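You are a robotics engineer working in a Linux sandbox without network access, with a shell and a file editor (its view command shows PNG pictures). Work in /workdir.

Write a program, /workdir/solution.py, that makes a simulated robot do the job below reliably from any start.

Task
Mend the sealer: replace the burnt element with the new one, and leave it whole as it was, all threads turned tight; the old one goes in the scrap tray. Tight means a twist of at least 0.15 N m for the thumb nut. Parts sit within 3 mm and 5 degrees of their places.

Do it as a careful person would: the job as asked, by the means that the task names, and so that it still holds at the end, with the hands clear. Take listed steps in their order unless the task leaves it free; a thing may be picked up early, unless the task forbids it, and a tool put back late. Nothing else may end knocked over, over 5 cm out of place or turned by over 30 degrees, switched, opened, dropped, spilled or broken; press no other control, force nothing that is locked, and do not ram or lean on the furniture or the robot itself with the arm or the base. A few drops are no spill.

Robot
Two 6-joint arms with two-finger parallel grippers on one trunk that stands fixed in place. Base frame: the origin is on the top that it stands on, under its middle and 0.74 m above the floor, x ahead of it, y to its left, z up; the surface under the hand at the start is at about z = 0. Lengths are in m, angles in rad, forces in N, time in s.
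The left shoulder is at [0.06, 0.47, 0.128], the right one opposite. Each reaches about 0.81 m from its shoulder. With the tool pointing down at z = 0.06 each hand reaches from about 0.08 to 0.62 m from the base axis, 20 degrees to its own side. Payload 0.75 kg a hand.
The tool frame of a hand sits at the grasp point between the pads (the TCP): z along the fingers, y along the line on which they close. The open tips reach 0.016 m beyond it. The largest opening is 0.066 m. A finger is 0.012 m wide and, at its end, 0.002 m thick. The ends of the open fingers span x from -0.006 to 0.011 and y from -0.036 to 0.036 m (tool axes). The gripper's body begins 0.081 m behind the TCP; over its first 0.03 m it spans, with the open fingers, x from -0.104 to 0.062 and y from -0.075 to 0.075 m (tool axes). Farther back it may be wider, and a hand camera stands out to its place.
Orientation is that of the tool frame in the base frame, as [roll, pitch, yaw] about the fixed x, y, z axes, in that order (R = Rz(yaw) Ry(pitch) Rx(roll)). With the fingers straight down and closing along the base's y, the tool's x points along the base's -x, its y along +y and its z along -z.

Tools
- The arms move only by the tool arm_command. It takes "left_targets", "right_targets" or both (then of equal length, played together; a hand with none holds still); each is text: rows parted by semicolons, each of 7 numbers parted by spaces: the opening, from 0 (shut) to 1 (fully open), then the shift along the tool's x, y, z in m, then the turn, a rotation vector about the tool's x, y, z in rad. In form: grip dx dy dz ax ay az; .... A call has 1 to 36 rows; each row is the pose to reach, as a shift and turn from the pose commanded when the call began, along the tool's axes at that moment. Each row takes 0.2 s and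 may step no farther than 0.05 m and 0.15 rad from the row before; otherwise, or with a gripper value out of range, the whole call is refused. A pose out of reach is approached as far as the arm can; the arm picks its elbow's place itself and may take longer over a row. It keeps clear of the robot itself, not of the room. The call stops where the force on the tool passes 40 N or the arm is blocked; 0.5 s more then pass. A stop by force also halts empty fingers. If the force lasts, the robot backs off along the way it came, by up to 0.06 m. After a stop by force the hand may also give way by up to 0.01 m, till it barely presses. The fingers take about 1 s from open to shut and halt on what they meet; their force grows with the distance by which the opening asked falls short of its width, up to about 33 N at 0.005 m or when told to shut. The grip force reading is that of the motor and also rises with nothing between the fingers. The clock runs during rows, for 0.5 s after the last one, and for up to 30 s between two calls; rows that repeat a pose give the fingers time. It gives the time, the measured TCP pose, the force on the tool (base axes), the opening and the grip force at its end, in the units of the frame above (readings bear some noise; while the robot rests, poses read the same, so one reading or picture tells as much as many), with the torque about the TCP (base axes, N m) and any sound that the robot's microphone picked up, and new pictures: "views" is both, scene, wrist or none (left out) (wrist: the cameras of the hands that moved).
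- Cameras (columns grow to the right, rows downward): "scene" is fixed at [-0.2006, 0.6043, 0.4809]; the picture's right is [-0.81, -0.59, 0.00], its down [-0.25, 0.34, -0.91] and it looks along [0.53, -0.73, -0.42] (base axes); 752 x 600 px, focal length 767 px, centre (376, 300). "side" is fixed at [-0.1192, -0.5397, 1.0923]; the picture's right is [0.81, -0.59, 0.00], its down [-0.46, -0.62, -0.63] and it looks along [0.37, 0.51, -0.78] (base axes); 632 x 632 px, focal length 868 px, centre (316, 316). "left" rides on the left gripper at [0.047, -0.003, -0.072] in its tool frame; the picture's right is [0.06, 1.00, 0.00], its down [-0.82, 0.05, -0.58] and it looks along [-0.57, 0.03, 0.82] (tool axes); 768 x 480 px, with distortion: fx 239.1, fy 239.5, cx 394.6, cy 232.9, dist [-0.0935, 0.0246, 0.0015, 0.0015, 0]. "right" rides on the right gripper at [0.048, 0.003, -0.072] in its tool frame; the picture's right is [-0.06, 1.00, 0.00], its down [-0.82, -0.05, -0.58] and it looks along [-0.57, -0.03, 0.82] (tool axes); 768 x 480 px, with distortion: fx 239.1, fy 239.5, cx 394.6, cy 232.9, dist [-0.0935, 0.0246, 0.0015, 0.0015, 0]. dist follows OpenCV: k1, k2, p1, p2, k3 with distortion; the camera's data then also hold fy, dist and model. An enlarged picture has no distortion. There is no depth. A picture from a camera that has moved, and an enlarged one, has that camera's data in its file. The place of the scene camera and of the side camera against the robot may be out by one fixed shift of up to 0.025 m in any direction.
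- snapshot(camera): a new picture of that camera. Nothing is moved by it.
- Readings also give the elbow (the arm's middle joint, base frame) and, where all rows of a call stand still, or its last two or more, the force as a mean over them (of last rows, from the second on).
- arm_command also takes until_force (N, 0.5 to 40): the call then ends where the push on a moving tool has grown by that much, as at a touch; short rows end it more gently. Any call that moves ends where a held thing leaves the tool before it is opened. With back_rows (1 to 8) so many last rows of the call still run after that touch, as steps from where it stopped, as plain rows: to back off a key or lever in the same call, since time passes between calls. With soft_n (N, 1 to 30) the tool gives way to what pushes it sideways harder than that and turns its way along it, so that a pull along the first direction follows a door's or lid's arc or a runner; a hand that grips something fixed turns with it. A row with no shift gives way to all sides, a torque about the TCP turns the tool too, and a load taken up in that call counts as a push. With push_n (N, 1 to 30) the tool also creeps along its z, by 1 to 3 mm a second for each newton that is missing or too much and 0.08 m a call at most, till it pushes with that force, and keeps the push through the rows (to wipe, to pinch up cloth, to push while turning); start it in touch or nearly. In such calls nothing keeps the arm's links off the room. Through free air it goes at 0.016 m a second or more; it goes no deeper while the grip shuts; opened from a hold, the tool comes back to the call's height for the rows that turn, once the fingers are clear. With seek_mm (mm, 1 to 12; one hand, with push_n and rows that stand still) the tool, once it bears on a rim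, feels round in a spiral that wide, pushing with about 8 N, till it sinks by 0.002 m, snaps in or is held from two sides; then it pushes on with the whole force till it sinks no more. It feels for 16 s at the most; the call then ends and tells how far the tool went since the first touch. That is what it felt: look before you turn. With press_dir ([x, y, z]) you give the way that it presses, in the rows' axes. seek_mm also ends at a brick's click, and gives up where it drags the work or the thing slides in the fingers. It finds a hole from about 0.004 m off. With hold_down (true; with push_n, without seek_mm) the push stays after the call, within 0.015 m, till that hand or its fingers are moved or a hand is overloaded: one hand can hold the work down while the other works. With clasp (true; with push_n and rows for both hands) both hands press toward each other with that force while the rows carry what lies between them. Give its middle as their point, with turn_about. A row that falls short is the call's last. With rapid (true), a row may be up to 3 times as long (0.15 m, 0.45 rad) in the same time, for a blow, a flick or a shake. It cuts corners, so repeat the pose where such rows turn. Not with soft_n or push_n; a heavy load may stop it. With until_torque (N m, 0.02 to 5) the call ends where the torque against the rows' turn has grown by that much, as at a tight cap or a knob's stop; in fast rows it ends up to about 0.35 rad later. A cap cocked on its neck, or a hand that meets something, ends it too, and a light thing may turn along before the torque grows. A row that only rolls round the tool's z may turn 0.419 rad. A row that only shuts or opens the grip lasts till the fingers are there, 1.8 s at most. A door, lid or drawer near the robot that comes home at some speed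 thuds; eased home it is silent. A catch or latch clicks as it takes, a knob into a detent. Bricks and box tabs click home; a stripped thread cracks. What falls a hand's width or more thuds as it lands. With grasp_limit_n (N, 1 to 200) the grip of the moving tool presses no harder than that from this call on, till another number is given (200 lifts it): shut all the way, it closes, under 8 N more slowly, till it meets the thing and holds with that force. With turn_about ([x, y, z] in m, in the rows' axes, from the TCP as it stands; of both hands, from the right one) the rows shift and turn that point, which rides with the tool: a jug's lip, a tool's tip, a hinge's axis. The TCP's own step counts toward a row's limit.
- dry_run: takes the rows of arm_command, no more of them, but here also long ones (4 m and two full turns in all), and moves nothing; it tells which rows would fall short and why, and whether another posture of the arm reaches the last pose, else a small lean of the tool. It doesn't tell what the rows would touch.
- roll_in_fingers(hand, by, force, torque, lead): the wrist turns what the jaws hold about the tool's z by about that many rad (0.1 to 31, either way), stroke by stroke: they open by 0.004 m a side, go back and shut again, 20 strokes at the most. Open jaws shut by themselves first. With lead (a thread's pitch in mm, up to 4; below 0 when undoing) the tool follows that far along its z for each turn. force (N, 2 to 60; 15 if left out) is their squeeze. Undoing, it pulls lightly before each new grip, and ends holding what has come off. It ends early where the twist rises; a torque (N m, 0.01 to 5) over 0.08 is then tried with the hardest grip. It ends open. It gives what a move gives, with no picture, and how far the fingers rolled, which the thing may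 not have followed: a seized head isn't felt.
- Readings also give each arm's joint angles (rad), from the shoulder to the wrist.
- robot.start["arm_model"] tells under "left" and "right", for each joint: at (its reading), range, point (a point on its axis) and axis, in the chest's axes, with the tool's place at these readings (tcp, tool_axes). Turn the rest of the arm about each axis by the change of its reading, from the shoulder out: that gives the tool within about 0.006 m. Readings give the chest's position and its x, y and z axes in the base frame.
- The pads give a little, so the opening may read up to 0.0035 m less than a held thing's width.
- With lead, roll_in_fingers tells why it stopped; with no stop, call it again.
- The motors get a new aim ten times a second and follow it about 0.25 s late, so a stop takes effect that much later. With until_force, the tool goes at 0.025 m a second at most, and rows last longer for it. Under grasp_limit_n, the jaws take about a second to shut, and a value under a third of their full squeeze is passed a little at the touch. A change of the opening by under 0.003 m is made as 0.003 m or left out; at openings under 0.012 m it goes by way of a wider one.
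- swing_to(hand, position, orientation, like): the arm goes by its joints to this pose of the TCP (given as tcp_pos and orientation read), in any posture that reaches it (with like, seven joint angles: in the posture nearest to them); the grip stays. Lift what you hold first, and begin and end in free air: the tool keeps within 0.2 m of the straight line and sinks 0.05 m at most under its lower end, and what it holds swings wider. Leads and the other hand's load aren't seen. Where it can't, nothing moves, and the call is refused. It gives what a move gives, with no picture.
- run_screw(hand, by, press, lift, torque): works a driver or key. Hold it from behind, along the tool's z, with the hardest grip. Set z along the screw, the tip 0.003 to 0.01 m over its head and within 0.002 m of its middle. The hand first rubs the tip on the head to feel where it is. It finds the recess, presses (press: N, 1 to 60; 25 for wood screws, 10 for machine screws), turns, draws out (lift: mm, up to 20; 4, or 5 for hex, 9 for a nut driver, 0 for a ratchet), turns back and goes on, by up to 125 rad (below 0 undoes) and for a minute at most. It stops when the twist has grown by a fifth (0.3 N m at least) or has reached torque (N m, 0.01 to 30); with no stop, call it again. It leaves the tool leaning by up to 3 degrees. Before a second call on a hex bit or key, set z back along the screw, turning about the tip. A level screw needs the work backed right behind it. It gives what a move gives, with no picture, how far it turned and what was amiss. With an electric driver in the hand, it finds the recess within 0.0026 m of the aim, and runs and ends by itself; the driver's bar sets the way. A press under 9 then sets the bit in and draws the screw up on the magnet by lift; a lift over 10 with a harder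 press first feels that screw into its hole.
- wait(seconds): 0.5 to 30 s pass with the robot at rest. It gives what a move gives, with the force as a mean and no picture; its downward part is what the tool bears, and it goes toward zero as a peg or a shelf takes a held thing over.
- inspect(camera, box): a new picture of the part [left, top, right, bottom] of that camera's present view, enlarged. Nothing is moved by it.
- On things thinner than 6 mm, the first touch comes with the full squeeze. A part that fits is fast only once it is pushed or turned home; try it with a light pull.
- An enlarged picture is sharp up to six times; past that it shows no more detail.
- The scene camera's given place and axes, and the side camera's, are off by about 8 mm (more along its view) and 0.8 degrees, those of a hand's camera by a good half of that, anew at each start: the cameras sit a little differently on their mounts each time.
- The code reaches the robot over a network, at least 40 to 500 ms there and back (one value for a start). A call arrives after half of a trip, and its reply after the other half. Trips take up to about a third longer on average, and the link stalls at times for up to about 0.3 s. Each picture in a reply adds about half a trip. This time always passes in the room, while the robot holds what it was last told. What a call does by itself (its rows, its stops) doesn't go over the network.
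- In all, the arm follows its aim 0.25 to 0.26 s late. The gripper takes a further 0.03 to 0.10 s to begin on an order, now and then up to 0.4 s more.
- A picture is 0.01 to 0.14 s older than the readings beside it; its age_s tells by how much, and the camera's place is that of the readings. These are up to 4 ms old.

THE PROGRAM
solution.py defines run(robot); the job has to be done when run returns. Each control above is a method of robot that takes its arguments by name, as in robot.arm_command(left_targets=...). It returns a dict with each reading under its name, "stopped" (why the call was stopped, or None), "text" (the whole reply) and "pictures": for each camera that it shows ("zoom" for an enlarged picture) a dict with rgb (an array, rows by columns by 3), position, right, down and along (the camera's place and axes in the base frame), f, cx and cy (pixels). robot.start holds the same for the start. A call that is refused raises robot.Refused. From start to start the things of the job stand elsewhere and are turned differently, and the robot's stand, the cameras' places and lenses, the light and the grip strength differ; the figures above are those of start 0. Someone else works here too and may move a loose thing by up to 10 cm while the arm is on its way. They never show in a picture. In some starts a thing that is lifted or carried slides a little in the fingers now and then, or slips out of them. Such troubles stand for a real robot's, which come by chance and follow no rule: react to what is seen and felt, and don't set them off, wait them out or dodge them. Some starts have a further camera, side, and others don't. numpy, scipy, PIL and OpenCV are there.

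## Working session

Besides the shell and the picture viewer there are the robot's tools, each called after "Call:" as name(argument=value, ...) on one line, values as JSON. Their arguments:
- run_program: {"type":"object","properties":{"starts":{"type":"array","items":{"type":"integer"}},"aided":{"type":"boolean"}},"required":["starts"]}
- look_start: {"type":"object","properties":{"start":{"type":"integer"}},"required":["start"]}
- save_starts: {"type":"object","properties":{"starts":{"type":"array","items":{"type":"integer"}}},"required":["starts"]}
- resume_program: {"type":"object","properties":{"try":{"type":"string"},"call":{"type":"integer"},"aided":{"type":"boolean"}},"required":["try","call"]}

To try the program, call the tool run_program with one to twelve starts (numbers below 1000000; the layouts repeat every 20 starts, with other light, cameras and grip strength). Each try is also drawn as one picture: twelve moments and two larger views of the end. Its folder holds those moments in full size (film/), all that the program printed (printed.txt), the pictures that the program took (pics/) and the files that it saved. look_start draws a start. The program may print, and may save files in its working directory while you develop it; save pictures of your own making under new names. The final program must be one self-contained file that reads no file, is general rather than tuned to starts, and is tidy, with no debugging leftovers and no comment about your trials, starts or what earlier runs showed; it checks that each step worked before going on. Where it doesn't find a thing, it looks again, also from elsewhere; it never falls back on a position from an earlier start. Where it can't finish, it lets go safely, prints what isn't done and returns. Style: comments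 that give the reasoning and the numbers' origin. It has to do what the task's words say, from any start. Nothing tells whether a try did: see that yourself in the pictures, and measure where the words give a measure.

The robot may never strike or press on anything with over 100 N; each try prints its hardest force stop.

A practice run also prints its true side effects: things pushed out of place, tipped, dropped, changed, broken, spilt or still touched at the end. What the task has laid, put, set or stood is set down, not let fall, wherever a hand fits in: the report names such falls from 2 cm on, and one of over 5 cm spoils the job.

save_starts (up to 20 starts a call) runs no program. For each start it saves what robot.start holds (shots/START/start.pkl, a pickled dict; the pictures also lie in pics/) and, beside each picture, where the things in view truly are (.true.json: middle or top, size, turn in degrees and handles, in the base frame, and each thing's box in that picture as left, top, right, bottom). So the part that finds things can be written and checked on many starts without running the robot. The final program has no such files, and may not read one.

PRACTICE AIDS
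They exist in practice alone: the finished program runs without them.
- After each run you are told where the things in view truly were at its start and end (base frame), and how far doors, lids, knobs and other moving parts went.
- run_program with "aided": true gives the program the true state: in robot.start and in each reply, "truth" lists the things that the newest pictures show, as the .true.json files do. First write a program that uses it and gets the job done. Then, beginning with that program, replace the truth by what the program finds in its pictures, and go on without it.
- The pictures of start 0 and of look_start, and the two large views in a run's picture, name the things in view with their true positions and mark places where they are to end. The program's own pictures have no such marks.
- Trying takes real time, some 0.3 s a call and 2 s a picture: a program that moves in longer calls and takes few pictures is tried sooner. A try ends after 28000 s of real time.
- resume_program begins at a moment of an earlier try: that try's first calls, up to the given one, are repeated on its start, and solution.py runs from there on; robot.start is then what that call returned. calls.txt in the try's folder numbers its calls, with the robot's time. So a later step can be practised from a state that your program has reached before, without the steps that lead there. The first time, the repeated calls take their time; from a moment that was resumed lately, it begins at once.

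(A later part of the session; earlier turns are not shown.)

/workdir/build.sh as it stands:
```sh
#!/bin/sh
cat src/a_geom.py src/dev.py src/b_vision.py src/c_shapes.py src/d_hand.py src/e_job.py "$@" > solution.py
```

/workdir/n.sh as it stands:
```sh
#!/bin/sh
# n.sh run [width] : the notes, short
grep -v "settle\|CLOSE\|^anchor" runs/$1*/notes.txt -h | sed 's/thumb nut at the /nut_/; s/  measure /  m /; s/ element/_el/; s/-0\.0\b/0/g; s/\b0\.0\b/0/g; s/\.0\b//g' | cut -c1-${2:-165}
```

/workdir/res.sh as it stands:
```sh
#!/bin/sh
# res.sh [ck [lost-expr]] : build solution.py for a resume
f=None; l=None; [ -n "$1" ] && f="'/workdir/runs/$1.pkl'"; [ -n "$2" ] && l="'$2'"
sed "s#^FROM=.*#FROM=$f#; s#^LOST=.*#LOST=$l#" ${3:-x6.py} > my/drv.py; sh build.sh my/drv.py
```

```bash
cd /workdir && ls runs | tail -3 && ./n.sh 038_start16 150 | tail -45
```

```text
036_start16
037_start16
038_start16
look 26 r 0.90 224 moved [-0.1 0.1 0] [-33.8 -70.7 88.2][-0.6 -0.2] gap 24.9 
  m nut_hinge 1.00 71 [-34 -70 85.6][0.1 0.6 80.6]  moved [0 0.1 -0.1] held [0.6 0.3 0.4][-0.1 0 0.4] TRUE [-34 -70] top 85 yaw 231 tilt 0
  mounted [0.1] [-2.7 -5.9  7.2]
  roll 3.4 gap 24.9 [-0.1 1.7 -0.3] [-2.1 -1.8  5. ]
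  stroke twist 0.03 idle 0.02
  roll -5.5 gap 30.8 [-0.4 -0.1 0.3] [-0.2  0.4 -1. ]
  m nut_hinge 0.98 91 [-34 -70 85.6][0 0.1 66.7]  moved [0.2 0 -0.1]  TRUE [-34 -70] top 84 yaw 37 tilt 0
  nut in tool [-0.4 -0.2 2.7] gap [23.3]
  roll 5.3 gap 23.1 [-0.6 0.8 -1.2] [-1.3 -3.4  3.8]
  stroke twist 0.03 idle 0.02
  roll -5.5 gap 31 [0.2 0.6 0.3] [ 1.4  1.4 -0.2]
  m nut_hinge 0.96 89 [-34 -70 84.7][0.1 0.1 70.9]  moved [0 0 -0.9]  TRUE [-34 -70] top 84 yaw 101 tilt 0
  nut in tool [0.2 0.4 3.1] gap [23.5]
  roll 5.3 gap 23.1 [0 -0.3 -0.7] [0.1 0.8 9.2]
  stroke twist 0.06 idle 0.02
  roll -5.5 gap 31.2 [0.2 0.3 0.4] [-0.2 -0.5 -0.8]
  m nut_hinge 0.97 93 [-34 -70 84.1][0 0.1 60.8]  moved [0.2 0.1 -0.7]  TRUE [-34 -70] top 83 yaw 151 tilt 0
  nut in tool [0.2 0.2 3.5] gap [23.8]
  roll 5.7 gap 23.1 [0.3 0.9 -1.1] [ 0.3 -0.4  4.1]
  stroke twist 0.02 idle 0.02
  roll -5.5 gap 31 [0.6 0.6 0.3] [1.8 4.2 1.3]
  m nut_hinge 0.99 86 [-34 -70 83.2][0.2 0.1 71.1]  moved [0 -0.1 -0.9]  TRUE [-34 -70] top 82 yaw 191 tilt 0
  nut in tool [0 0.6 3.9] gap [23.5]
  roll 5.3 gap 23.1 [-0.2 -0.4 -0.5] [-2.7 -4.7  5.8]
  stroke twist 0.02 idle 0.02
  roll -5.5 gap 31.2 [0.4 1 0.3] [3.6 6.8 0.8]
  m nut_hinge 0.98 87 [-34 -70 82.5][0 0.1 60.4]  moved [-0.1 -0.1 -0.8]  TRUE [-34 -70] top 81 yaw 240 tilt 0
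  nut in tool [-0.3 0.4 3.4] gap [23.5]
  roll 5.7 gap 23.1 [-0.2 0.5 -1.1] [-1.  -0.8  6.5]
  stroke twist 0.01 idle 0.02
  roll -5.5 gap 31 [-0.4 -0.2 0.3] [-0.3 -0.9 -0.7]
  m nut_hinge 0.98 88 [-34 -70 81.4][0.1 0.1 71.4]  moved [0.2 0.1 -1.1]  TRUE [-34 -70] top 80 yaw -78 tilt 0
  nut in tool [-0.3 0.8 5.2] gap [23.8]
  roll -5.7 gap 31.2 [0.3 0.3 0.4] [2.4 3.5 0.8]
  m nut_hinge 0.97 84 [-34 -70 80.6][0 0.1 75.7]  moved [-0.2 0.2 -0.8]  TRUE [-34 -70] top 79 yaw -44 tilt 0
  nut in tool [-0.6 0 5.9] gap [23.5]
twists [0.07 0.07 0.08 0.08 0.09 0.1  0.1  0.07 0.2  0.28]
look 34 r 0.91 213 moved [0.5 0.5 -0.8] [-19 -39.6 184.6][0.1 -0.2] gap 66 
  m cover 1.00 177 [0.7 0.3 76.9][0 0 -0.4]  moved [-0.1 -0.1 0.1]  TRUE [-18 1] top 77 yaw 0 tilt 0
look 35 r 0.94 388 moved [0 0.1 0.1] [-19 -39.6 184.6][0.1 -0.2] gap 66 
  m nut_hinge 1.00 96 [-34 -70 79.1][0 0 71.9]  moved [0 0 -1.5]  TRUE [-34 -70] top 79 yaw 221 tilt 0
  tight at [0 0.1]
CHECKPOINT 10 call 525
===== take the hands clear pic 36
CHECKPOINT 11 call 526
```

```bash
cd /workdir && grep CHECKPOINT runs/036_start13/notes.txt | tail -3 && ./res.sh 036_start13/ck_7
```

```text
CHECKPOINT 5 call 214
CHECKPOINT 6 call 243
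CHECKPOINT 7 call 274
```

Call:
resume_program(try="036_start13", call=274, aided=true)

```text
start 13: the program ran to its end; ended at 1104 s after 287 calls; force stops 0; side effects: none; picture: runs/039_start13/film.png
truly, at the start (base frame, m): new element middle [0.426, -0.037, 0.021], turned -71.0 degrees; element cover middle [0.278, -0.065, 0.067], turned -90.0 degrees; thumb nut middle [0.263, 0.005, 0.07], turned -90.0 degrees; thumb nut middle [0.263, -0.135, 0.07], turned -90.0 degrees; burnt element middle [0.297, -0.065, 0.069], turned -90.0 degrees; scrap top [0.327, 0.175, 0.004], turned -90.0 degrees; spare sealer arm middle [0.297, -0.35, 0.25], turned to 125.0 degrees (shut 0.0, open 125.0); spare sealer middle [0.291, -0.09, 0.056], turned -90.0 degrees; scrap tray middle [0.327, 0.175, 0.013], turned -90.0 degrees; element rest middle [0.426, -0.037, 0.008], turned -71.0 degrees; leaflet middle [0.623, -0.126, 0.133], turned -93.0 degrees; bottle cap middle [0.237, 0.405, 0.011], turned 90.0 degrees; refill bottle middle [0.327, 0.465, 0.07], turned -168.0 degrees; refill bottle middle [0.412, 0.465, 0.07], turned -121.0 degrees; bottle cap middle [0.237, 0.465, 0.011], turned 90.0 degrees
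truly, at the end (base frame, m): new element middle [0.297, -0.066, 0.069], turned -90.0 degrees; element cover middle [0.279, -0.064, 0.067], turned -90.0 degrees; thumb nut middle [0.263, 0.005, 0.07], turned -127.0 degrees; thumb nut middle [0.263, -0.135, 0.07], turned 132.0 degrees; burnt element middle [0.329, 0.175, 0.009], turned 0.0 degrees; scrap top [0.327, 0.175, 0.004], turned -90.0 degrees; spare sealer arm middle [0.297, -0.35, 0.25], turned to 125.0 degrees (shut 0.0, open 125.0); spare sealer middle [0.291, -0.09, 0.056], turned -90.0 degrees; bottle cap middle [0.237, 0.405, 0.011], turned 90.0 degrees; scrap tray middle [0.327, 0.175, 0.013], turned -90.0 degrees; refill bottle middle [0.327, 0.465, 0.07], turned -168.0 degrees; bottle cap middle [0.237, 0.465, 0.011], turned 90.0 degrees; refill bottle middle [0.412, 0.465, 0.07], turned -121.0 degrees; bottle cap middle [0.237, 0.525, 0.011], turned 90.0 degrees; refill bottle middle [0.327, 0.55, 0.07], turned 98.0 degrees; element rest middle [0.426, -0.037, 0.008], turned -71.0 degrees
truly, parts that move: spare sealer arm turns from 0 (shut) to 125 (open) degrees: 125 at the start, 125 to 125 on the way, 125 at the end
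DONE
```

```bash
cd /workdir && cp -r src src_039 && ./res.sh
```

```text
(no output)
```

Call:
run_program(starts=[0,1,3,5,6], aided=true)

```text
start 0: the program ran to its end; ended at 1140 s after 669 calls; force stops 0; side effects: none; picture: runs/040_start0/film.png
truly, at the start (base frame, m): new element middle [0.432, 0.025, 0.021], turned -100.0 degrees; element cover middle [0.278, -0.015, 0.067], turned -90.0 degrees; thumb nut middle [0.263, 0.055, 0.07], turned -90.0 degrees; thumb nut middle [0.263, -0.085, 0.07], turned -90.0 degrees; burnt element middle [0.297, -0.015, 0.069], turned -90.0 degrees; scrap top [0.327, 0.225, 0.004], turned -90.0 degrees; spare sealer arm middle [0.297, -0.3, 0.25], turned to 125.0 degrees (shut 0.0, open 125.0); spare sealer middle [0.291, -0.04, 0.056], turned -90.0 degrees; scrap tray middle [0.327, 0.225, 0.013], turned -90.0 degrees; element rest middle [0.432, 0.025, 0.008], turned -100.0 degrees; leaflet middle [0.591, -0.052, 0.133], turned -91.0 degrees; bottle cap middle [0.237, 0.455, 0.011], turned 90.0 degrees; refill bottle middle [0.327, 0.515, 0.07], turned -168.0 degrees; refill bottle middle [0.412, 0.515, 0.07], turned -121.0 degrees; bottle cap middle [0.237, 0.515, 0.011], turned 90.0 degrees; refill bottle middle [0.327, 0.6, 0.07], turned 98.0 degrees
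truly, at the end (base frame, m): new element middle [0.297, -0.015, 0.069], turned -90.0 degrees; element cover middle [0.279, -0.014, 0.067], turned -90.0 degrees; thumb nut middle [0.263, 0.055, 0.07], turned 43.0 degrees; thumb nut middle [0.263, -0.085, 0.07], turned 144.0 degrees; burnt element middle [0.329, 0.234, 0.009], turned 0.0 degrees; scrap top [0.327, 0.232, 0.004], turned -90.0 degrees; spare sealer arm middle [0.297, -0.3, 0.25], turned to 125.0 degrees (shut 0.0, open 125.0); spare sealer middle [0.291, -0.04, 0.056], turned -90.0 degrees; bottle cap middle [0.237, 0.455, 0.011], turned 90.0 degrees; scrap tray middle [0.327, 0.232, 0.013], turned -90.0 degrees; refill bottle middle [0.327, 0.515, 0.07], turned -168.0 degrees; bottle cap middle [0.237, 0.515, 0.011], turned 90.0 degrees; bottle cap middle [0.237, 0.575, 0.011], turned 90.0 degrees; refill bottle middle [0.412, 0.515, 0.07], turned -121.0 degrees; refill bottle middle [0.327, 0.6, 0.07], turned 98.0 degrees; element rest middle [0.432, 0.025, 0.008], turned -100.0 degrees
truly, parts that move: spare sealer arm turns from 0 (shut) to 125 (open) degrees: 125 at the start, 125 to 125 on the way, 125 at the end
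SETBACK take off the thumb nut at the front : the thumb nut at the front is not where it was call 212
DONE

start 1: the program ran to its end; ended at 1171 s after 582 calls; force stops 0; side effects: none; picture: runs/040_start1/film.png
truly, at the start (base frame, m): new element middle [0.436, -0.189, 0.021], turned -59.0 degrees; element cover middle [0.278, -0.065, 0.067], turned -90.0 degrees; thumb nut middle [0.263, 0.005, 0.07], turned -90.0 degrees; thumb nut middle [0.263, -0.135, 0.07], turned -90.0 degrees; burnt element middle [0.297, -0.065, 0.069], turned -90.0 degrees; scrap top [0.327, 0.175, 0.004], turned -90.0 degrees; spare sealer arm middle [0.297, -0.35, 0.25], turned to 125.0 degrees (shut 0.0, open 125.0); spare sealer middle [0.291, -0.09, 0.056], turned -90.0 degrees; element rest middle [0.436, -0.189, 0.008], turned -59.0 degrees; scrap tray middle [0.327, 0.175, 0.013], turned -90.0 degrees; leaflet middle [0.621, -0.058, 0.133], turned -86.0 degrees; bottle cap middle [0.237, 0.405, 0.011], turned 90.0 degrees
truly, at the end (base frame, m): new element middle [0.297, -0.065, 0.069], turned -90.0 degrees; element cover middle [0.279, -0.064, 0.067], turned -90.0 degrees; thumb nut middle [0.263, 0.005, 0.07], turned 132.0 degrees; thumb nut middle [0.263, -0.135, 0.07], turned 99.0 degrees; burnt element middle [0.33, 0.17, 0.009], turned 0.0 degrees; scrap top [0.327, 0.167, 0.004], turned -89.0 degrees; spare sealer arm middle [0.297, -0.35, 0.25], turned to 125.0 degrees (shut 0.0, open 125.0); spare sealer middle [0.291, -0.09, 0.056], turned -90.0 degrees; bottle cap middle [0.237, 0.405, 0.011], turned 90.0 degrees; scrap tray middle [0.327, 0.167, 0.013], turned -89.0 degrees; refill bottle middle [0.327, 0.465, 0.07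], turned -168.0 degrees; bottle cap middle [0.237, 0.465, 0.011], turned 90.0 degrees; element rest middle [0.436, -0.188, 0.008], turned -59.0 degrees; bottle cap middle [0.237, 0.525, 0.011], turned 90.0 degrees; refill bottle middle [0.412, 0.465, 0.07], turned -121.0 degrees; refill bottle middle [0.327, 0.55, 0.07], turned 98.0 degrees
truly, parts that move: spare sealer arm turns from 0 (shut) to 125 (open) degrees: 125 at the start, 125 to 125 on the way, 125 at the end
SETBACK take off the cover : the right hand was stopped in row 6 (right hand): the held thing left the tool; the comman call 208
DONE

start 3: the program ran to its end; ended at 918 s after 554 calls; force stops 0; side effects: none; picture: runs/040_start3/film.png
truly, at the start (base frame, m): new element middle [0.408, -0.015, 0.021], turned -95.0 degrees; element cover middle [0.278, -0.065, 0.067], turned -90.0 degrees; thumb nut middle [0.263, 0.005, 0.07], turned -90.0 degrees; thumb nut middle [0.263, -0.135, 0.07], turned -90.0 degrees; burnt element middle [0.297, -0.065, 0.069], turned -90.0 degrees; scrap top [0.327, 0.175, 0.004], turned -90.0 degrees; spare sealer arm middle [0.297, -0.35, 0.25], turned to 125.0 degrees (shut 0.0, open 125.0); spare sealer middle [0.291, -0.09, 0.056], turned -90.0 degrees; scrap tray middle [0.327, 0.175, 0.013], turned -90.0 degrees; element rest middle [0.408, -0.015, 0.008], turned -95.0 degrees; leaflet middle [0.587, -0.172, 0.133], turned -89.0 degrees; bottle cap middle [0.237, 0.405, 0.011], turned 90.0 degrees; refill bottle middle [0.327, 0.465, 0.07], turned -168.0 degrees
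truly, at the end (base frame, m): new element middle [0.296, -0.066, 0.069], turned -90.0 degrees; element cover middle [0.278, -0.065, 0.067], turned -90.0 degrees; thumb nut middle [0.263, 0.005, 0.07], turned -165.0 degrees; thumb nut middle [0.263, -0.135, 0.07], turned 152.0 degrees; burnt element middle [0.331, 0.171, 0.009], turned 0.0 degrees; scrap top [0.328, 0.168, 0.004], turned -90.0 degrees; spare sealer arm middle [0.297, -0.35, 0.25], turned to 125.0 degrees (shut 0.0, open 125.0); spare sealer middle [0.291, -0.09, 0.056], turned -90.0 degrees; bottle cap middle [0.237, 0.405, 0.011], turned 90.0 degrees; scrap tray middle [0.328, 0.168, 0.013], turned -90.0 degrees; refill bottle middle [0.327, 0.465, 0.07], turned -168.0 degrees; bottle cap middle [0.237, 0.465, 0.011], turned 90.0 degrees; bottle cap middle [0.237, 0.525, 0.011], turned 90.0 degrees; refill bottle middle [0.412, 0.465, 0.07], turned -121.0 degrees; refill bottle middle [0.327, 0.55, 0.07], turned 98.0 degrees; element rest middle [0.408, -0.015, 0.008], turned -95.0 degrees
truly, parts that move: spare sealer arm turns from 0 (shut) to 125 (open) degrees: 125 at the start, 125 to 125 on the way, 125 at the end
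SETBACK put the cover back : the cover is not where it was call 277
DONE

start 5: the program ran to its end; ended at 1010 s after 618 calls; force stops 0; side effects: none; picture: runs/040_start5/film.png
truly, at the start (base frame, m): new element middle [0.466, -0.034, 0.021], turned -93.0 degrees; element cover middle [0.278, -0.065, 0.067], turned -90.0 degrees; thumb nut middle [0.263, 0.005, 0.07], turned -90.0 degrees; thumb nut middle [0.263, -0.135, 0.07], turned -90.0 degrees; burnt element middle [0.297, -0.065, 0.069], turned -90.0 degrees; scrap top [0.327, 0.175, 0.004], turned -90.0 degrees; spare sealer arm middle [0.297, -0.35, 0.25], turned to 125.0 degrees (shut 0.0, open 125.0); scrap tray middle [0.327, 0.175, 0.013], turned -90.0 degrees; spare sealer middle [0.291, -0.09, 0.056], turned -90.0 degrees; element rest middle [0.466, -0.034, 0.008], turned -93.0 degrees; leaflet middle [0.617, -0.2, 0.133], turned -89.0 degrees; bottle cap middle [0.237, 0.405, 0.011], turned 90.0 degrees; refill bottle middle [0.327, 0.465, 0.07], turned -168.0 degrees; refill bottle middle [0.412, 0.465, 0.07], turned -121.0 degrees; bottle cap middle [0.237, 0.465, 0.011], turned 90.0 degrees
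truly, at the end (base frame, m): new element middle [0.297, -0.066, 0.069], turned -90.0 degrees; element cover middle [0.279, -0.064, 0.067], turned -90.0 degrees; thumb nut middle [0.263, 0.005, 0.07], turned 164.0 degrees; thumb nut middle [0.263, -0.135, 0.07], turned 127.0 degrees; burnt element middle [0.327, 0.176, 0.009], turned 0.0 degrees; scrap top [0.327, 0.175, 0.004], turned -90.0 degrees; spare sealer arm middle [0.297, -0.35, 0.25], turned to 125.0 degrees (shut 0.0, open 125.0); spare sealer middle [0.291, -0.09, 0.056], turned -90.0 degrees; bottle cap middle [0.237, 0.405, 0.011], turned 90.0 degrees; scrap tray middle [0.327, 0.175, 0.013], turned -90.0 degrees; refill bottle middle [0.327, 0.465, 0.07], turned -168.0 degrees; bottle cap middle [0.237, 0.465, 0.011], turned 90.0 degrees; refill bottle middle [0.412, 0.465, 0.07], turned -121.0 degrees; bottle cap middle [0.237, 0.525, 0.011], turned 90.0 degrees; refill bottle middle [0.327, 0.55, 0.07], turned 98.0 degrees; bottle cap middle [0.237, 0.585, 0.011], turned 90.0 degrees
truly, parts that move: spare sealer arm turns from 0 (shut) to 125 (open) degrees: 125 at the start, 125 to 125 on the way, 125 at the end
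DONE

start 6: the program ran to its end; ended at 866 s after 531 calls; force stops 0; side effects: none; picture: runs/040_start6/film.png
truly, at the start (base frame, m): new element middle [0.412, -0.147, 0.021], turned -112.0 degrees; element cover middle [0.278, -0.065, 0.067], turned -90.0 degrees; thumb nut middle [0.263, 0.005, 0.07], turned -90.0 degrees; thumb nut middle [0.263, -0.135, 0.07], turned -90.0 degrees; burnt element middle [0.297, -0.065, 0.069], turned -90.0 degrees; scrap top [0.327, 0.175, 0.004], turned -90.0 degrees; spare sealer arm middle [0.297, -0.35, 0.25], turned to 125.0 degrees (shut 0.0, open 125.0); scrap tray middle [0.327, 0.175, 0.013], turned -90.0 degrees; spare sealer middle [0.291, -0.09, 0.056], turned -90.0 degrees; element rest middle [0.412, -0.147, 0.008], turned -112.0 degrees; bottle cap middle [0.237, 0.405, 0.011], turned 90.0 degrees; leaflet middle [0.642, -0.184, 0.133], turned -87.0 degrees; refill bottle middle [0.327, 0.465, 0.07], turned -168.0 degrees; refill bottle middle [0.412, 0.465, 0.07], turned -121.0 degrees; bottle cap middle [0.237, 0.465, 0.011], turned 90.0 degrees
truly, at the end (base frame, m): new element middle [0.297, -0.065, 0.069], turned -90.0 degrees; element cover middle [0.279, -0.064, 0.067], turned -90.0 degrees; thumb nut middle [0.263, 0.005, 0.07], turned 126.0 degrees; thumb nut middle [0.263, -0.135, 0.07], turned 148.0 degrees; burnt element middle [0.331, 0.18, 0.009], turned 0.0 degrees; scrap top [0.327, 0.182, 0.004], turned -90.0 degrees; spare sealer arm middle [0.297, -0.35, 0.25], turned to 125.0 degrees (shut 0.0, open 125.0); spare sealer middle [0.291, -0.09, 0.056], turned -90.0 degrees; bottle cap middle [0.237, 0.405, 0.011], turned 90.0 degrees; scrap tray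 middle [0.327, 0.182, 0.013], turned -90.0 degrees; refill bottle middle [0.327, 0.465, 0.07], turned -168.0 degrees; bottle cap middle [0.237, 0.465, 0.011], turned 90.0 degrees; element rest middle [0.412, -0.147, 0.008], turned -112.0 degrees; bottle cap middle [0.237, 0.525, 0.011], turned 90.0 degrees; refill bottle middle [0.412, 0.465, 0.07], turned -121.0 degrees; refill bottle middle [0.327, 0.55, 0.07], turned 98.0 degrees
truly, parts that move: spare sealer arm turns from 0 (shut) to 125 (open) degrees: 125 at the start, 125 to 125 on the way, 125 at the end
SETBACK put the cover back : the cover is not where it was call 286
DONE
```

```bash
cd /workdir; for s in 0 1 3 6; do echo "#### $s"; ./n.sh 040_start$s 170 | grep -n -B7 -A12 SETBACK | grep -v "  roll" | cut -c1-175; done
```

```text
#### 0
112-  nut in tool [-2.3 -0.7 7.6] gap [23.6]
115-  MISS nut_front 0.21 20 [-32.1 71.8 86][-0.1 -0.1 14.3]  moved [1.9 1.8 -0.1]  TRUE [-25 72] top 93 yaw 102 tilt 60
117-look 31 r 0.72 103 moved [-1.4 -0.1 1.2] [-33.2 75.3 101.2][0.4 0.5] gap 31.2 
118-  MISS nut_front 0.41 32 [-31.8 69.5 89.2][0 0 22.6]  moved [2.3 -0.5 3.1]  TRUE [-25 72] top 93 yaw 102 tilt 60
119:SETBACK the nut_front is not where it was call 212
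120-sealer 0.80 264 [-1.6 -1.2 1.8][0.4 -0.5 0.1]
121-look 33 r 0.82 270 moved [0.8 1.1 -1.2] [-16.6 -39.4 184.1][-0.1 -0.7] gap 66.1 
122-look 34 r 0.77 179 moved [-1.1 -0.8 -0.9] [-141.4 79.8 174.7][-0.2 0] gap 66.1 
123-    flat 0.20 19 level 0.20 19 fallen 0.32 38
124-  find nut_front [18] 0.32 38 [-63.1 67.6 17.4][-15.8 45.3 -3.2] ASKEW TRUE [-25 72] top 93 yaw 102 tilt 60
125-    flat 0.54 52 level 0.53 51 fallen 0.73 62
126-  find nut_front [79] 0.73 62 [-14.3 73.7 78.8][-6.1 51.2 2.7] ASKEW TRUE [-25 72] top 93 yaw 102 tilt 60
127-    flat 0.58 56 level 0.65 62 fallen 0.66 61
128-  find nut_front [88] 0.66 61 [-21.4 73.8 86.1][-6.3 49.3 2.8] ASKEW TRUE [-25 72] top 93 yaw 102 tilt 60
129-grasp right (0, 0, 0) [1.4 1.4]
130-look 35 r 0.70 200 moved [-1.3 -0.5 -0.1] [-15.9 73.4 128.5][0.2 0.3] gap 42.2 
131-    flat 0.40 38 level 0.48 46 fallen 0.72 66
#### 1
138-look 38 r 0.90 227 moved [0.3 -0.2 -0.2] [0.5 -20.6 82.2][-0.1 0.6] gap 39.3 
139-  m cover 0.95 147 [0 -1.3 77.3][0.1 -0.1 -0.2]  moved [0 0 0]  TRUE [-18 -1] top 77 yaw 0 tilt 0
140-  grasp off by [-0.4 -0.2 -1.3][-0.4 -0.4 0]
141-  gap [24.5]
142-look 39 r 1.00 37 moved [0 0 0] [0.3 -20.1 108.6][0.4 1.8] gap 24.5 
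143-  m cover 0.94 103 [0.3 -0.1 105.4][1.7 -0.3 0.1]  moved [-0.1 -0.1 -0.9] held [-0.1 -0.2 -0.9][-0.1 0.1 0.3] TRUE [-18 0] top 108 yaw 0 tilt 2
144-STOP stopped in row 6 (right hand): the held thing left the tool; the commanded pose is now the measured one
145:SETBACK the right hand was stopped in row 6 (right hand): the held thing left the tool; the commanded pose is now the measured one call 208
146-sealer 0.74 86 [0.7 -1 -0.3][0.6 -0.1 0.4]
147-look 41 r 0.70 81 moved [-0.1 -0.9 0.2] [-20.3 -38.3 192.7][0.6 0.9] gap 66 
148-look 42 r 0.72 81 moved [0 0.2 0.1] [-19.2 -40.1 186][-0.1 0] gap 66 
149-    flat 0.34 52 level 0.35 55 fallen 0.84 118
150-  find cover [19] 0.84 118 [132.1 -142.6 17][-15.9 -9.4 -151.2] ASKEW TRUE [-19 0] top 77 yaw 0 tilt 0
151-  find cover [77] 0.97 202 [-0.9 -0.2 77.3][-0.1 0 -0.2]  TRUE [-19 0] top 77 yaw 0 tilt 0
152-grasp right (1, 0, 0) [12 12]
153-look 43 r 0.89 253 moved [0.2 0 0.3] [-0.2 -20.3 125.3][0 -0.3] gap 40 
154-  m cover 0.96 162 [-0.9 -0.2 77.2][0 0 -0.2]  moved [0 -0.1 0]  TRUE [-19 0] top 77 yaw 0 tilt 0
155-look 44 r 0.90 238 moved [0.5 -0.5 -0.4] [-0.1 -18.7 100.2][1.1 2.2] gap 40 
156-  m cover 0.96 151 [-0.9 -0.4 77.3][-0.1 0.1 -0.2]  moved [0 -0.2 0.1]  TRUE [-19 0] top 77 yaw 0 tilt 0
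157-look 45 r 0.89 221 moved [0.2 0.1 0] [-0.8 -20.4 79.4][-0.2 0] gap 40 
#### 3
207-  seated [1 0.1]
208-CHECKPOINT 7 call 275
209-===== put the cover back pic 63
210-grasp right (1, 0, 0) [15 20.2]
211-look 63 r 1.00 11 moved [0 0 0] [-136.1 -24.2 67.5][0.1 -0.1] gap 39.9 
212-    flat 0.41 83 level 0.41 83 fallen 0.42 83
213-  MISS cover 0.41 83 [-102.1 12.9 18.8][-0.1 -0.1 0.5]  moved [33 15.9 0]  TRUE [-121 61] top 19 yaw 1 tilt 0
214:SETBACK the cover is not where it was call 277
215-sealer 0.93 122 [-0.1 -0.4 -0.3][0 0.2 0.1]
216-look 65 r 0.92 120 moved [-0.3 0 0.5] [-22 -39.9 187][0.4 0] gap 65.9 
217-look 66 r 1.00 90 moved [0 -0.7 -0.5] [-125.8 -39.6 176.1][-0.2 -0.4] gap 65.9 
218-  find cover [19] 0.91 197 [-102.6 62.1 18.6][0 -0.1 0.7]  TRUE [-121 61] top 19 yaw 1 tilt 0
219-grasp right (1, 0, 0) [-6.2 -3.2]
220-look 67 r 1.00 49 moved [0.1 -0.4 -0.4] [-106.7 60.6 95.1][19.5 0.5] gap 14.7 
221-  m cover 0.93 183 [-102.8 61 18.8][0.1 0 1]  moved [-0.2 -1.1 0]  TRUE [-121 61] top 19 yaw 1 tilt 0
222-look 68 r 0.72 18 moved [0 0 0] [-106.3 61.1 44.2][19.3 0.2] gap 14.7 
223-    flat 0.71 145 level 0.71 145 fallen 0.80 163
224-  m cover 0.80 163 [-102.7 63.9 17.8][0 -2.8 0.9] ASKEW moved [0.2 3 -1]  TRUE [-121 61] top 19 yaw 1 tilt 0
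225-look 69 r 1.00 108 moved [-0.2 0.1 0.7] [-139.5 80.2 177.6][0.1 0.6] gap 65.9 
226-  find cover [19] 0.99 215 [-139.9 63.7 19][0 -0.1 -4.4]  TRUE [-158 65] top 19 yaw -4 tilt 0
#### 6
204-  seated [0.6 0.2]
205-CHECKPOINT 7 call 284
206-===== put the cover back pic 62
207-grasp right (1, 0, 0) [15 20.6]
208-look 62 r 1.00 14 moved [-0.3 -0.7 -0.3] [-136.1 -24.5 65.2][0.1 -0.2] gap 39.9 
209-    flat 0.45 83 level 0.45 83 fallen 0.45 83
210-  MISS cover 0.45 83 [-140.4 18.1 18.3][-0.1 0 0.9]  moved [-4.7 21.6 -0.1]  TRUE [-160 70] top 19 yaw 1 tilt 0
211:SETBACK the cover is not where it was call 286
212-sealer 0.88 112 [-0.8 -0.4 0][-0.1 0.1 0.1]
213-look 64 r 0.88 112 moved [-0.2 -0.2 0.1] [-20.2 -39.1 185.7][0 0] gap 65.9 
214-look 65 r 0.99 82 moved [-0.1 0 0] [-124.2 -39.6 174.4][0 0] gap 65.9 
215-  find cover [19] 0.85 185 [-142.9 93.8 18.3][0 -0.2 1.1]  TRUE [-161 92] top 19 yaw 1 tilt 0
216-grasp right (1, 0, 0) [12 26.4]
217-look 66 r 1.00 18 moved [-0.4 -0.2 -0.6] [-142.7 74.2 65.2][0.2 -0.1] gap 39.9 
218-  m cover 0.95 154 [-143.3 92.5 18.8][0 0 1]  moved [0 -1.3 -0.3]  TRUE [-161 92] top 19 yaw 1 tilt 0
219-look 67 r 1.00 3 moved [0 0 0] [-143.4 72.2 43.5][0 0] gap 39.9 
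220-  m cover 0.94 149 [-143.4 92.5 18.9][0 0 1]  moved [0 0 0.1]  TRUE [-161 92] top 19 yaw 1 tilt 0
221-look 68 r 0.00 0 moved [0 0 0] [-144.3 68.5 21.5][-0.5 -2.4] gap 39.9 
222-  m cover 0.95 149 [-143.6 92.7 18.9][0 0.1 1]  moved [-0.1 0.2 0]  TRUE [-161 92] top 19 yaw 1 tilt 0
223-  grasp off by [-0.1 0.1 0.4][-0.1 1.2 -0.2]
```

```bash
cd /workdir && ./n.sh 040_start0 150 | sed -n 78,160p | grep -v "^    flat"; for s in 0 1 3 5 6; do grep -h "heights\|twists\|NOT MOUNTED\|tight at" runs/040_start$s/notes.txt | cut -c1-150; echo; done
```

```text
  m nut_front 0.97 87 [-34 70 79.1][0 0 -0.1]  moved [0.1 -0.1 0.1]  TRUE [-34 70] top 79 yaw 0 tilt 0
  grasp off by [0.3 0.1 -0.9][-0.8 1.1 0]
  gap [23.9]
  roll -2.1 gap 23.2 [0.5 1 0.6] [ 0.8  0.2 -0.3]
  roll 5.5 gap 31.2 [0.9 0.2 -0.8] [ 6.6 15.8  3.2]
  m nut_front 0.92 86 [-34 70 80.1][0 0.1 14.3]  moved [-0.2 0 0.9]  TRUE [-34 70] top 79 yaw 74 tilt 0
  nut in tool [-0.6 0 7.7] gap [23.6]
  roll -5.5 gap 23.2 [0.6 -0.2 0.8] [ -9. -20.  -4.]
  roll 5.5 gap 31.2 [0 -0.1 -0.3] [ -3.7 -10.5  -3.6]
  m nut_front 0.95 91 [-34 70 80.6][-0.1 0.2 21.5]  moved [0.2 -0.2 0.4]  TRUE [-34 70] top 80 yaw 22 tilt 0
  nut in tool [-0.7 -0.2 7.4] gap [23.6]
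  roll -5.4 gap 23.2 [0.3 0 1.1] [ -8.4 -18.2  -3.8]
  roll 5.5 gap 31.2 [0 0.4 -0.6] [4.1 9.5 1. ]
  m nut_front 1.00 94 [-34 70 82.1][-0.1 0.1 34.9]  moved [0.1 0.5 1.5]  TRUE [-34 70] top 81 yaw -24 tilt 0
  nut in tool [-1.1 0.4 4] gap [23.2]
  roll -5.7 gap 23.2 [1.2 -0.6 1] [ 5.1 14.5  5.4]
  roll 5.5 gap 31.2 [-0.2 0.5 -2.6] [ 7.5 16.6  2.4]
  m nut_front 0.99 94 [-34 70 83][-0.1 0.1 22.7]  moved [-0.1 -0.3 0.9]  TRUE [-34 70] top 82 yaw -67 tilt 0
  nut in tool [-1.1 0.1 4.7] gap [23.6]
  roll -5.4 gap 23.2 [0.9 -0.6 0.9] [0.  0.6 0.3]
  roll 5.5 gap 31.2 [-0.3 0.5 -0.6] [-4.  -8.6 -4.1]
  m nut_front 0.99 93 [-34 70 83.9][0 0.1 32.4]  moved [-0.2 -0.1 1]  TRUE [-34 70] top 83 yaw 243 tilt 0
  nut in tool [-0.4 0.1 2.8] gap [23.6]
  roll -5.7 gap 23.2 [0.7 0.1 0.6] [ -6.8 -17.8  -3.9]
  roll 5.5 gap 31.2 [0.9 0.6 0.1] [-2.6 -6.9 -3.4]
  m nut_front 1.00 89 [-34 70 84.6][0.1 0 19.8]  moved [0.2 0.3 0.7]  TRUE [-34 70] top 84 yaw 200 tilt 0
  nut in tool [-0.2 0 1.8] gap [23.2]
  roll -5.4 gap 23.2 [0.2 -0.6 1] [3.4 9.1 3.5]
  roll 5.5 gap 31.2 [0.1 0.1 0.2] [ 0.   0.2 -1.5]
  m nut_front 0.99 91 [-34 70 85.4][0 0 33.7]  moved [0 -0.4 0.9]  TRUE [-34 70] top 84 yaw 154 tilt 0
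  nut in tool [-1.1 0.3 3.3] gap [23.2]
  roll -5.7 gap 23.2 [0.7 0.2 0.6] [ 4.8 11.1  3.2]
  roll 5.5 gap 31.2 [0.1 0.3 -0.7] [ 0.1  3.2 -0.9]
  m nut_front 0.98 94 [-34 70 86.1][0 0 22.7]  moved [-0.1 0.5 0.7]  TRUE [-34 70] top 85 yaw 113 tilt 0
  nut in tool [-2.3 -0.7 7.6] gap [23.6]
  roll -5.4 gap 23.2 [0.3 1.2 1.8] [ 5.2 14.   2.6]
  roll 5.5 gap 31.2 [0.6 1 1.6] [-2.1 -3.5 -2.2]
  MISS nut_front 0.21 20 [-32.1 71.8 86][-0.1 -0.1 14.3]  moved [1.9 1.8 -0.1]  TRUE [-25 72] top 93 yaw 102 tilt 60
  roll -1.4 gap 31.2 [0.3 0.8 1.7] [ -5.9 -12.2  -5.2]
look 31 r 0.72 103 moved [-1.4 -0.1 1.2] [-33.2 75.3 101.2][0.4 0.5] gap 31.2 
  MISS nut_front 0.41 32 [-31.8 69.5 89.2][0 0 22.6]  moved [2.3 -0.5 3.1]  TRUE [-25 72] top 93 yaw 102 tilt 60
SETBACK the nut_front is not where it was call 212
sealer 0.80 264 [-1.6 -1.2 1.8][0.4 -0.5 0.1]
look 33 r 0.82 270 moved [0.8 1.1 -1.2] [-16.6 -39.4 184.1][-0.1 -0.7] gap 66.1 
look 34 r 0.77 179 moved [-1.1 -0.8 -0.9] [-141.4 79.8 174.7][-0.2 0] gap 66.1 
  find nut_front [18] 0.32 38 [-63.1 67.6 17.4][-15.8 45.3 -3.2] ASKEW TRUE [-25 72] top 93 yaw 102 tilt 60
  find nut_front [79] 0.73 62 [-14.3 73.7 78.8][-6.1 51.2 2.7] ASKEW TRUE [-25 72] top 93 yaw 102 tilt 60
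  find nut_front [88] 0.66 61 [-21.4 73.8 86.1][-6.3 49.3 2.8] ASKEW TRUE [-25 72] top 93 yaw 102 tilt 60
grasp right (0, 0, 0) [1.4 1.4]
look 35 r 0.70 200 moved [-1.3 -0.5 -0.1] [-15.9 73.4 128.5][0.2 0.3] gap 42.2 
  m nut_front 0.80 66 [-17.8 75.1 78.7][-9.2 53.8 4] ASKEW moved [-3.6 1.4 0]  TRUE [-25 72] top 93 yaw 102 tilt 60
look 36 r 0.69 154 moved [0.1 -0.2 0.7] [-19.6 75.5 107.2][1 2.1] gap 42.2 
  m nut_front 0.96 68 [-17.8 75 77.1][-9.9 60.4 3.6] ASKEW moved [0.1 -0.1 -1.7]  TRUE [-25 72] top 93 yaw 102 tilt 60
look 37 r 0.75 129 moved [-0.3 0 0.4] [-21.3 76 87.6][-0.3 -0.2] gap 42.2 
  m nut_front 0.93 81 [-18.4 74.5 79.3][-9.9 62.6 3.4] ASKEW moved [-0.6 -0.5 2.2]  TRUE [-25 72] top 93 yaw 102 tilt 59
  grasp off by [-0.9 0.6 -0.9][0.9 0.7 0.2]
  gap [25.1]
look 38 r 0.78 204 moved [-0.1 -0.7 -0.4] [-20.8 76.5 114.3][0.1 0.5] gap 25.1 
  m nut_front 0.94 46 [-18.2 77.1 108.3][-8.4 60.1 3.7] ASKEW moved [-0.2 0.8 1.1] held [-1.1 0.7 0.5][-0.1 -1.8 0] TRUE [-25 75] top 120 yaw 105 tilt
look 39 r 0.76 130 moved [-0.7 0.8 0.2] [-142 -9.6 130.6][0.1 40.5] gap 25.1 
  m nut_front 0.92 45 [-142 -2.7 127.9][-13.3 11.4 83.2] ASKEW moved [0.1 0.8 -0.3] held [-0.3 0.7 0.4][0 -1.6 0] TRUE [-141 -7] top 132 yaw 182 tilt 
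look 40 r 0.50 1 moved [0 0 0] [-141.6 -11.4 50.6][0 40.4] gap 25.1 
  m nut_front 0.92 45 [-141.7 -4.2 47.8][-13.6 11.5 83.3] ASKEW moved [-0.1 0.2 -0.1] held [0 0.8 0.4][-0.2 -1.6 0] TRUE [-141 -8] top 52 yaw 183 tilt
  set down [-3.4 -1.6 -2.1][-0.3 0.7 -0.5] [0.5 2.8 4.9]
look 41 r 0.88 199 moved [0.9 -0.1 0.9] [-123.6 -39 176.3][0.2 0.2] gap 65.7 
  find nut_front [18] 1.00 96 [-139.2 -13.3 18.5][0 0 0.1]  TRUE [-138 -14] top 18 yaw 182 tilt 0
grasp right (0, 0, 0) [15 21.4]
look 42 r 0.89 50 moved [0 0.2 -1.1] [-140 -13.9 63.8][-0.1 -0.2] gap 41.8 
  m nut_front 1.00 96 [-138.8 -13.7 17.8][0 0 0.9]  moved [0.3 -0.5 -0.5]  TRUE [-138 -14] top 18 yaw 182 tilt 0
look 43 r 1.00 35 moved [0 0 -0.1] [-138.9 -15.4 42.5][0.1 -0.4] gap 41.8 
  m nut_front 1.00 96 [-138.9 -13.7 17.7][0 0 1]  moved [0 0 -0.2]  TRUE [-138 -14] top 18 yaw 182 tilt 0
look 44 r 1.00 15 moved [0.1 -0.1 -0.1] [-139.7 -19.7 22][-0.6 -2.9] gap 41.8 
  m nut_front 1.00 96 [-138.8 -13.7 17.8][0 0 1.6]  moved [0.1 0 0]  TRUE [-138 -14] top 18 yaw 182 tilt 0
  grasp off by [0.5 -0.3 -1.2][0.1 1.2 -0.2]
  gap [23.2]
look 45 r 0.95 20 moved [0.1 0.5 0] [-137.3 -12 51.2][0.2 -0.9] gap 23.2 
  m nut_front 0.91 62 [-137.1 -11.1 47.7][-1.1 0.5 65.7]  moved [0.2 0.9 -0.5] held [0.9 0.3 -0.5][0 0.2 4.4] TRUE [-136 -12] top 48 yaw 188 tilt 0
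look 46 r 0.96 51 moved [0.3 -0.7 0] [-167.8 -143.1 129.9][0 0] gap 23.2 
  m nut_front 0.93 63 [-167.8 -142.2 126.5][-0.1 0.2 79.6]  moved [0 -0.1 0.2] held [0.8 0.2 -0.4][0.1 0.1 4.2] TRUE [-166 -143] top 126 yaw 202 tilt 
heights [1.8 2.7 3.8 4.6 5.5 6.2 6.9 7.5 7.4]
twists [0.08 0.02 0.08 0.06 0.05 0.05 0.15 0.18 0.27 0.34]
  tight at [0.0 0.1]
twists [ 0.19  0.09  0.13  0.05  0.    0.03 -0.01  0.18  0.31]
  tight at [0.0 0.0]

heights [1.6 2.7 3.6 4.4 5.4 6.3 7.3 7.6 7.9]
heights [1.3 2.3 3.3 4.3 5.2 6.0 6.8 7.2 7.2]
  NOT MOUNTED [4.6] [ -6.1 -14.7   4.4]
twists [0.05 0.06 0.06 0.02 0.18 0.24 0.32]
  tight at [0.0 0.0]
twists [ 0.13 -0.    0.1   0.07  0.03  0.18  0.21  0.16 -0.02  0.26  0.31]
  tight at [0.0 -0.6]

heights [1.6 2.5 3.5 4.3 5.3 6.2 7.0 7.4 7.4]
heights [1.4 2.1 3.1 3.8 4.9 5.6 6.6 6.7 6.8]
  NOT MOUNTED [4.7] [ -5.2 -14.9   3.6]
twists [0.05 0.06 0.04 0.06 0.07 0.21 0.28]
  tight at [0.0 0.1]
twists [0.08 0.04 0.06 0.09 0.04 0.11 0.26 0.19 0.37]
  tight at [0.0 0.2]

heights [1.6 2.4 3.3 4.3 5.2 6.0 7.0 7.3 7.5]
heights [1.6 2.5 3.4 4.2 5.1 6.1 6.8 7.2 7.1]
twists [0.06 0.06 0.08 0.01 0.09 0.31]
  tight at [0.0 0.1]
twists [ 0.03  0.03  0.06  0.18  0.18  0.12 -0.02  0.32]
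  tight at [0.0 0.3]

heights [1.4 2.4 3.4 4.1 5.2 6.2 6.9 7.3 7.2]
heights [1.4 2.3 3.4 4.4 5.2 6.0 6.9 7.3 7.3]
twists [0.06 0.07 0.06 0.05 0.05 0.1  0.1  0.21 0.3 ]
  tight at [0.0 0.1]
twists [0.1  0.11 0.06 0.05 0.04 0.11 0.35]
  tight at [0.0 0.2]
```

```bash
cd /workdir && grep -n -B22 "nut in tool \[-2.3 -0.7 7.6\]" runs/040_start0/notes.txt | cut -c1-170; ls runs/033*/ ; for s in 0 1 3 5 6; do grep -h "nut in tool" runs/040_start$s/notes.txt | awk '{gsub(/[\[\]]/,""); printf "%s,%s,%s ", $4,$5,$6}' | cut -c1-600; echo; done
```

```text
156-  roll -5.4 gap 23.2 [0.9 -0.6 0.9] [0.  0.6 0.3]
157-  roll 5.5 gap 31.2 [-0.3 0.5 -0.6] [-4.  -8.6 -4.1]
158-  measure thumb nut at the front 0.99 93 [-34.0 70.0 83.9][0.0 0.1 32.4]  moved [-0.2 -0.1 1.0]  TRUE [-34.0 70.0] top 83 yaw 243 tilt 0
159-  settle 2.1 [0.0 0.0 0.0 0.0 11.8 6.3] miss [-0.1 -1.7 -4.9 1.7 5.9 1.5] -> 1.8
160-  settle 1.8 [0.0 6.7 0.0 0.0 0.0 0.0] miss [-0.2 1.8 -1.1 -0.1 -1.5 0.7] -> 0.4
161-  nut in tool [-0.4 0.1 2.8] gap [23.6]
162-  roll -5.7 gap 23.2 [0.7 0.1 0.6] [ -6.8 -17.8  -3.9]
163-  roll 5.5 gap 31.2 [0.9 0.6 0.1] [-2.6 -6.9 -3.4]
164-  measure thumb nut at the front 1.00 89 [-34.0 70.0 84.6][0.1 0.0 19.8]  moved [0.2 0.3 0.7]  TRUE [-34.0 70.0] top 84 yaw 200 tilt 0
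165-  settle 1.6 [0.0 0.0 0.0 5.5 7.7 -6.3] miss [-0.1 2.3 0.2 1.4 -7.3 -3.2] -> 1.3
166-  settle 1.3 [0.0 0.0 0.0 0.0 6.5 0.0] miss [-0.1 -1.5 1.8 -0.6 0.8 0.2] -> 0.6
167-  nut in tool [-0.2 0.0 1.8] gap [23.2]
168-  roll -5.4 gap 23.2 [0.2 -0.6 1.0] [3.4 9.1 3.5]
169-  roll 5.5 gap 31.2 [0.1 0.1 0.2] [ 0.   0.2 -1.5]
170-  measure thumb nut at the front 0.99 91 [-34.0 70.0 85.4][0.0 -0.0 33.7]  moved [-0.0 -0.4 0.9]  TRUE [-34.0 70.0] top 84 yaw 154 tilt 0
171-  nut in tool [-1.1 0.3 3.3] gap [23.2]
172-  roll -5.7 gap 23.2 [0.7 0.2 0.6] [ 4.8 11.1  3.2]
173-  roll 5.5 gap 31.2 [0.1 0.3 -0.7] [ 0.1  3.2 -0.9]
174-  measure thumb nut at the front 0.98 94 [-34.0 70.0 86.1][0.0 -0.0 22.7]  moved [-0.1 0.5 0.7]  TRUE [-34.0 70.0] top 85 yaw 113 tilt 0
175-  settle 3.0 [0.0 7.1 0.0 0.0 11.9 -9.3] miss [-0.5 0.1 1.8 1.8 -9.0 -0.4] -> 1.3
176-  settle 1.3 [0.0 0.0 0.0 0.0 7.2 0.0] miss [0.3 0.6 -21.7 1.0 12.2 1.5] -> 3.1
177-  settle 3.0 [0.0 9.9 0.0 0.0 6.7 0.0] miss [-0.6 14.1 -24.1 2.1 15.7 -1.7] -> 1.2
178:  nut in tool [-2.3 -0.7 7.6] gap [23.6]
calls.txt
ck_10.pkl
ck_11.pkl
ck_9.pkl
film
film.png
log.pkl
moves.pkl
notes.txt
pics
printed.txt
solution.py
-0.8,0.4,7.7 -0.0,0.1,4.4 -0.1,0.3,5.2 0.1,-0.2,3.8 -0.1,0.3,5.0 -0.6,-0.3,3.6 -0.6,-0.1,3.6 -0.3,-0.3,2.5 -1.0,-0.0,3.9 -0.6,-0.0,7.7 -0.7,-0.2,7.4 -1.1,0.4,4.0 -1.1,0.1,4.7 -0.4,0.1,2.8 -0.2,0.0,1.8 -1.1,0.3,3.3 -2.3,-0.7,7.6 -0.8,0.2,4.7 -0.5,0.4,2.5 -2.0,0.1,6.4 0.9,-0.1,5.6 1.4,0.2,4.9 -0.7,0.5,5.9 -0.5,-0.2,6.0 -0.0,0.0,1.3 -0.1,0.3,3.6 -0.1,0.1,2.1 -0.2,0.3,2.4 0.0,0.0,5.1 0.6,0.2,4.5 -0.5,-0.2,5.5 

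-0.5,0.1,7.4 0.4,-0.2,6.2 0.4,0.1,3.7 -0.1,0.0,4.4 -0.5,0.1,4.0 -0.4,0.2,4.2 0.4,0.1,4.6 -0.8,-0.2,5.4 -0.0,-0.4,3.4 -0.6,0.0,7.0 0.1,0.2,7.3 -0.1,0.3,3.9 -0.2,0.2,4.9 0.1,0.2,2.2 -0.3,0.3,3.0 0.3,-0.1,4.0 0.6,0.3,4.5 -0.2,0.3,3.7 1.0,0.2,3.7 -0.1,0.1,4.7 0.2,0.1,4.4 0.1,0.5,6.0 0.2,0.0,7.0 -0.0,0.1,6.8 -0.5,0.5,7.8 0.4,0.1,4.1 -0.8,-0.3,3.3 0.8,0.0,4.6 -0.3,0.0,5.8 -0.8,0.3,5.8 -0.7,0.1,7.1 0.3,0.4,7.0 

-0.6,0.4,7.8 -0.7,-0.1,6.5 -0.5,0.2,5.5 -0.2,-0.4,4.8 -0.3,-0.0,3.7 -0.4,-0.4,4.3 -0.6,-0.1,3.3 -0.6,-0.7,3.1 -0.1,-0.2,4.0 -0.5,0.6,5.2 -0.1,-0.1,4.8 -0.2,0.4,4.5 -0.9,-0.3,4.2 -0.8,0.0,1.9 -0.3,-0.1,2.4 0.1,0.4,2.5 0.8,0.4,2.3 0.3,0.4,2.6 -0.8,0.3,5.0 -0.3,-0.0,3.3 -0.8,0.2,5.0 0.5,-0.1,4.3 0.0,0.2,5.7 0.2,-0.0,7.4 -0.4,0.4,7.1 -0.2,-0.1,4.5 0.5,0.1,2.3 -0.0,-0.1,3.1 -0.3,-0.0,4.0 -0.2,-0.1,4.3 -0.5,0.1,5.1 -0.6,-0.1,6.8 

-1.4,0.1,8.0 -0.4,0.0,7.2 -0.5,-0.1,4.6 0.1,-0.1,5.6 -1.1,-0.2,2.9 0.1,-0.4,3.7 0.1,-0.3,1.7 -1.3,-0.0,3.3 -0.1,0.0,2.5 -0.0,0.1,7.3 -0.9,0.3,2.4 0.5,0.2,3.4 0.7,0.0,4.3 0.9,0.3,3.5 0.1,0.1,3.8 -0.0,0.4,3.0 -0.3,-0.1,5.1 0.6,0.3,4.8 -0.3,0.2,4.3 -0.3,0.3,4.2 1.3,-0.1,2.3 -0.1,0.2,3.8 -0.1,0.0,4.8 0.6,0.1,5.7 1.0,0.2,4.6 0.8,-0.0,2.3 0.0,-0.1,2.6 0.5,0.0,2.8 0.1,0.1,3.3 0.4,-0.0,3.6 1.4,0.2,4.9 0.4,0.0,5.3 

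-0.0,-0.1,7.8 -0.4,-0.1,6.5 -1.0,-0.2,5.2 -0.2,-0.4,5.1 -0.7,-0.0,3.3 -0.5,0.1,3.2 -0.8,0.2,3.7 -1.3,0.3,3.5 -0.8,-0.1,2.5 0.1,0.2,8.4 -0.5,0.2,5.4 -0.2,0.1,2.8 0.5,0.2,3.7 -0.2,0.1,2.6 -0.4,0.2,4.3 -0.4,0.4,4.4 -0.8,0.1,3.0 0.5,-0.1,1.9 -0.5,-0.0,3.7 0.0,0.4,2.3 -0.1,0.4,4.1 -0.6,0.3,4.5 -0.2,0.2,5.4 -1.8,0.7,6.1 -0.2,0.3,8.3 0.3,-0.0,4.4 -0.2,-0.0,3.0 -0.1,-0.0,3.9 -0.7,0.2,4.1 -0.4,0.3,4.6 -1.4,0.5,4.7 -0.0,0.4,5.5 
```

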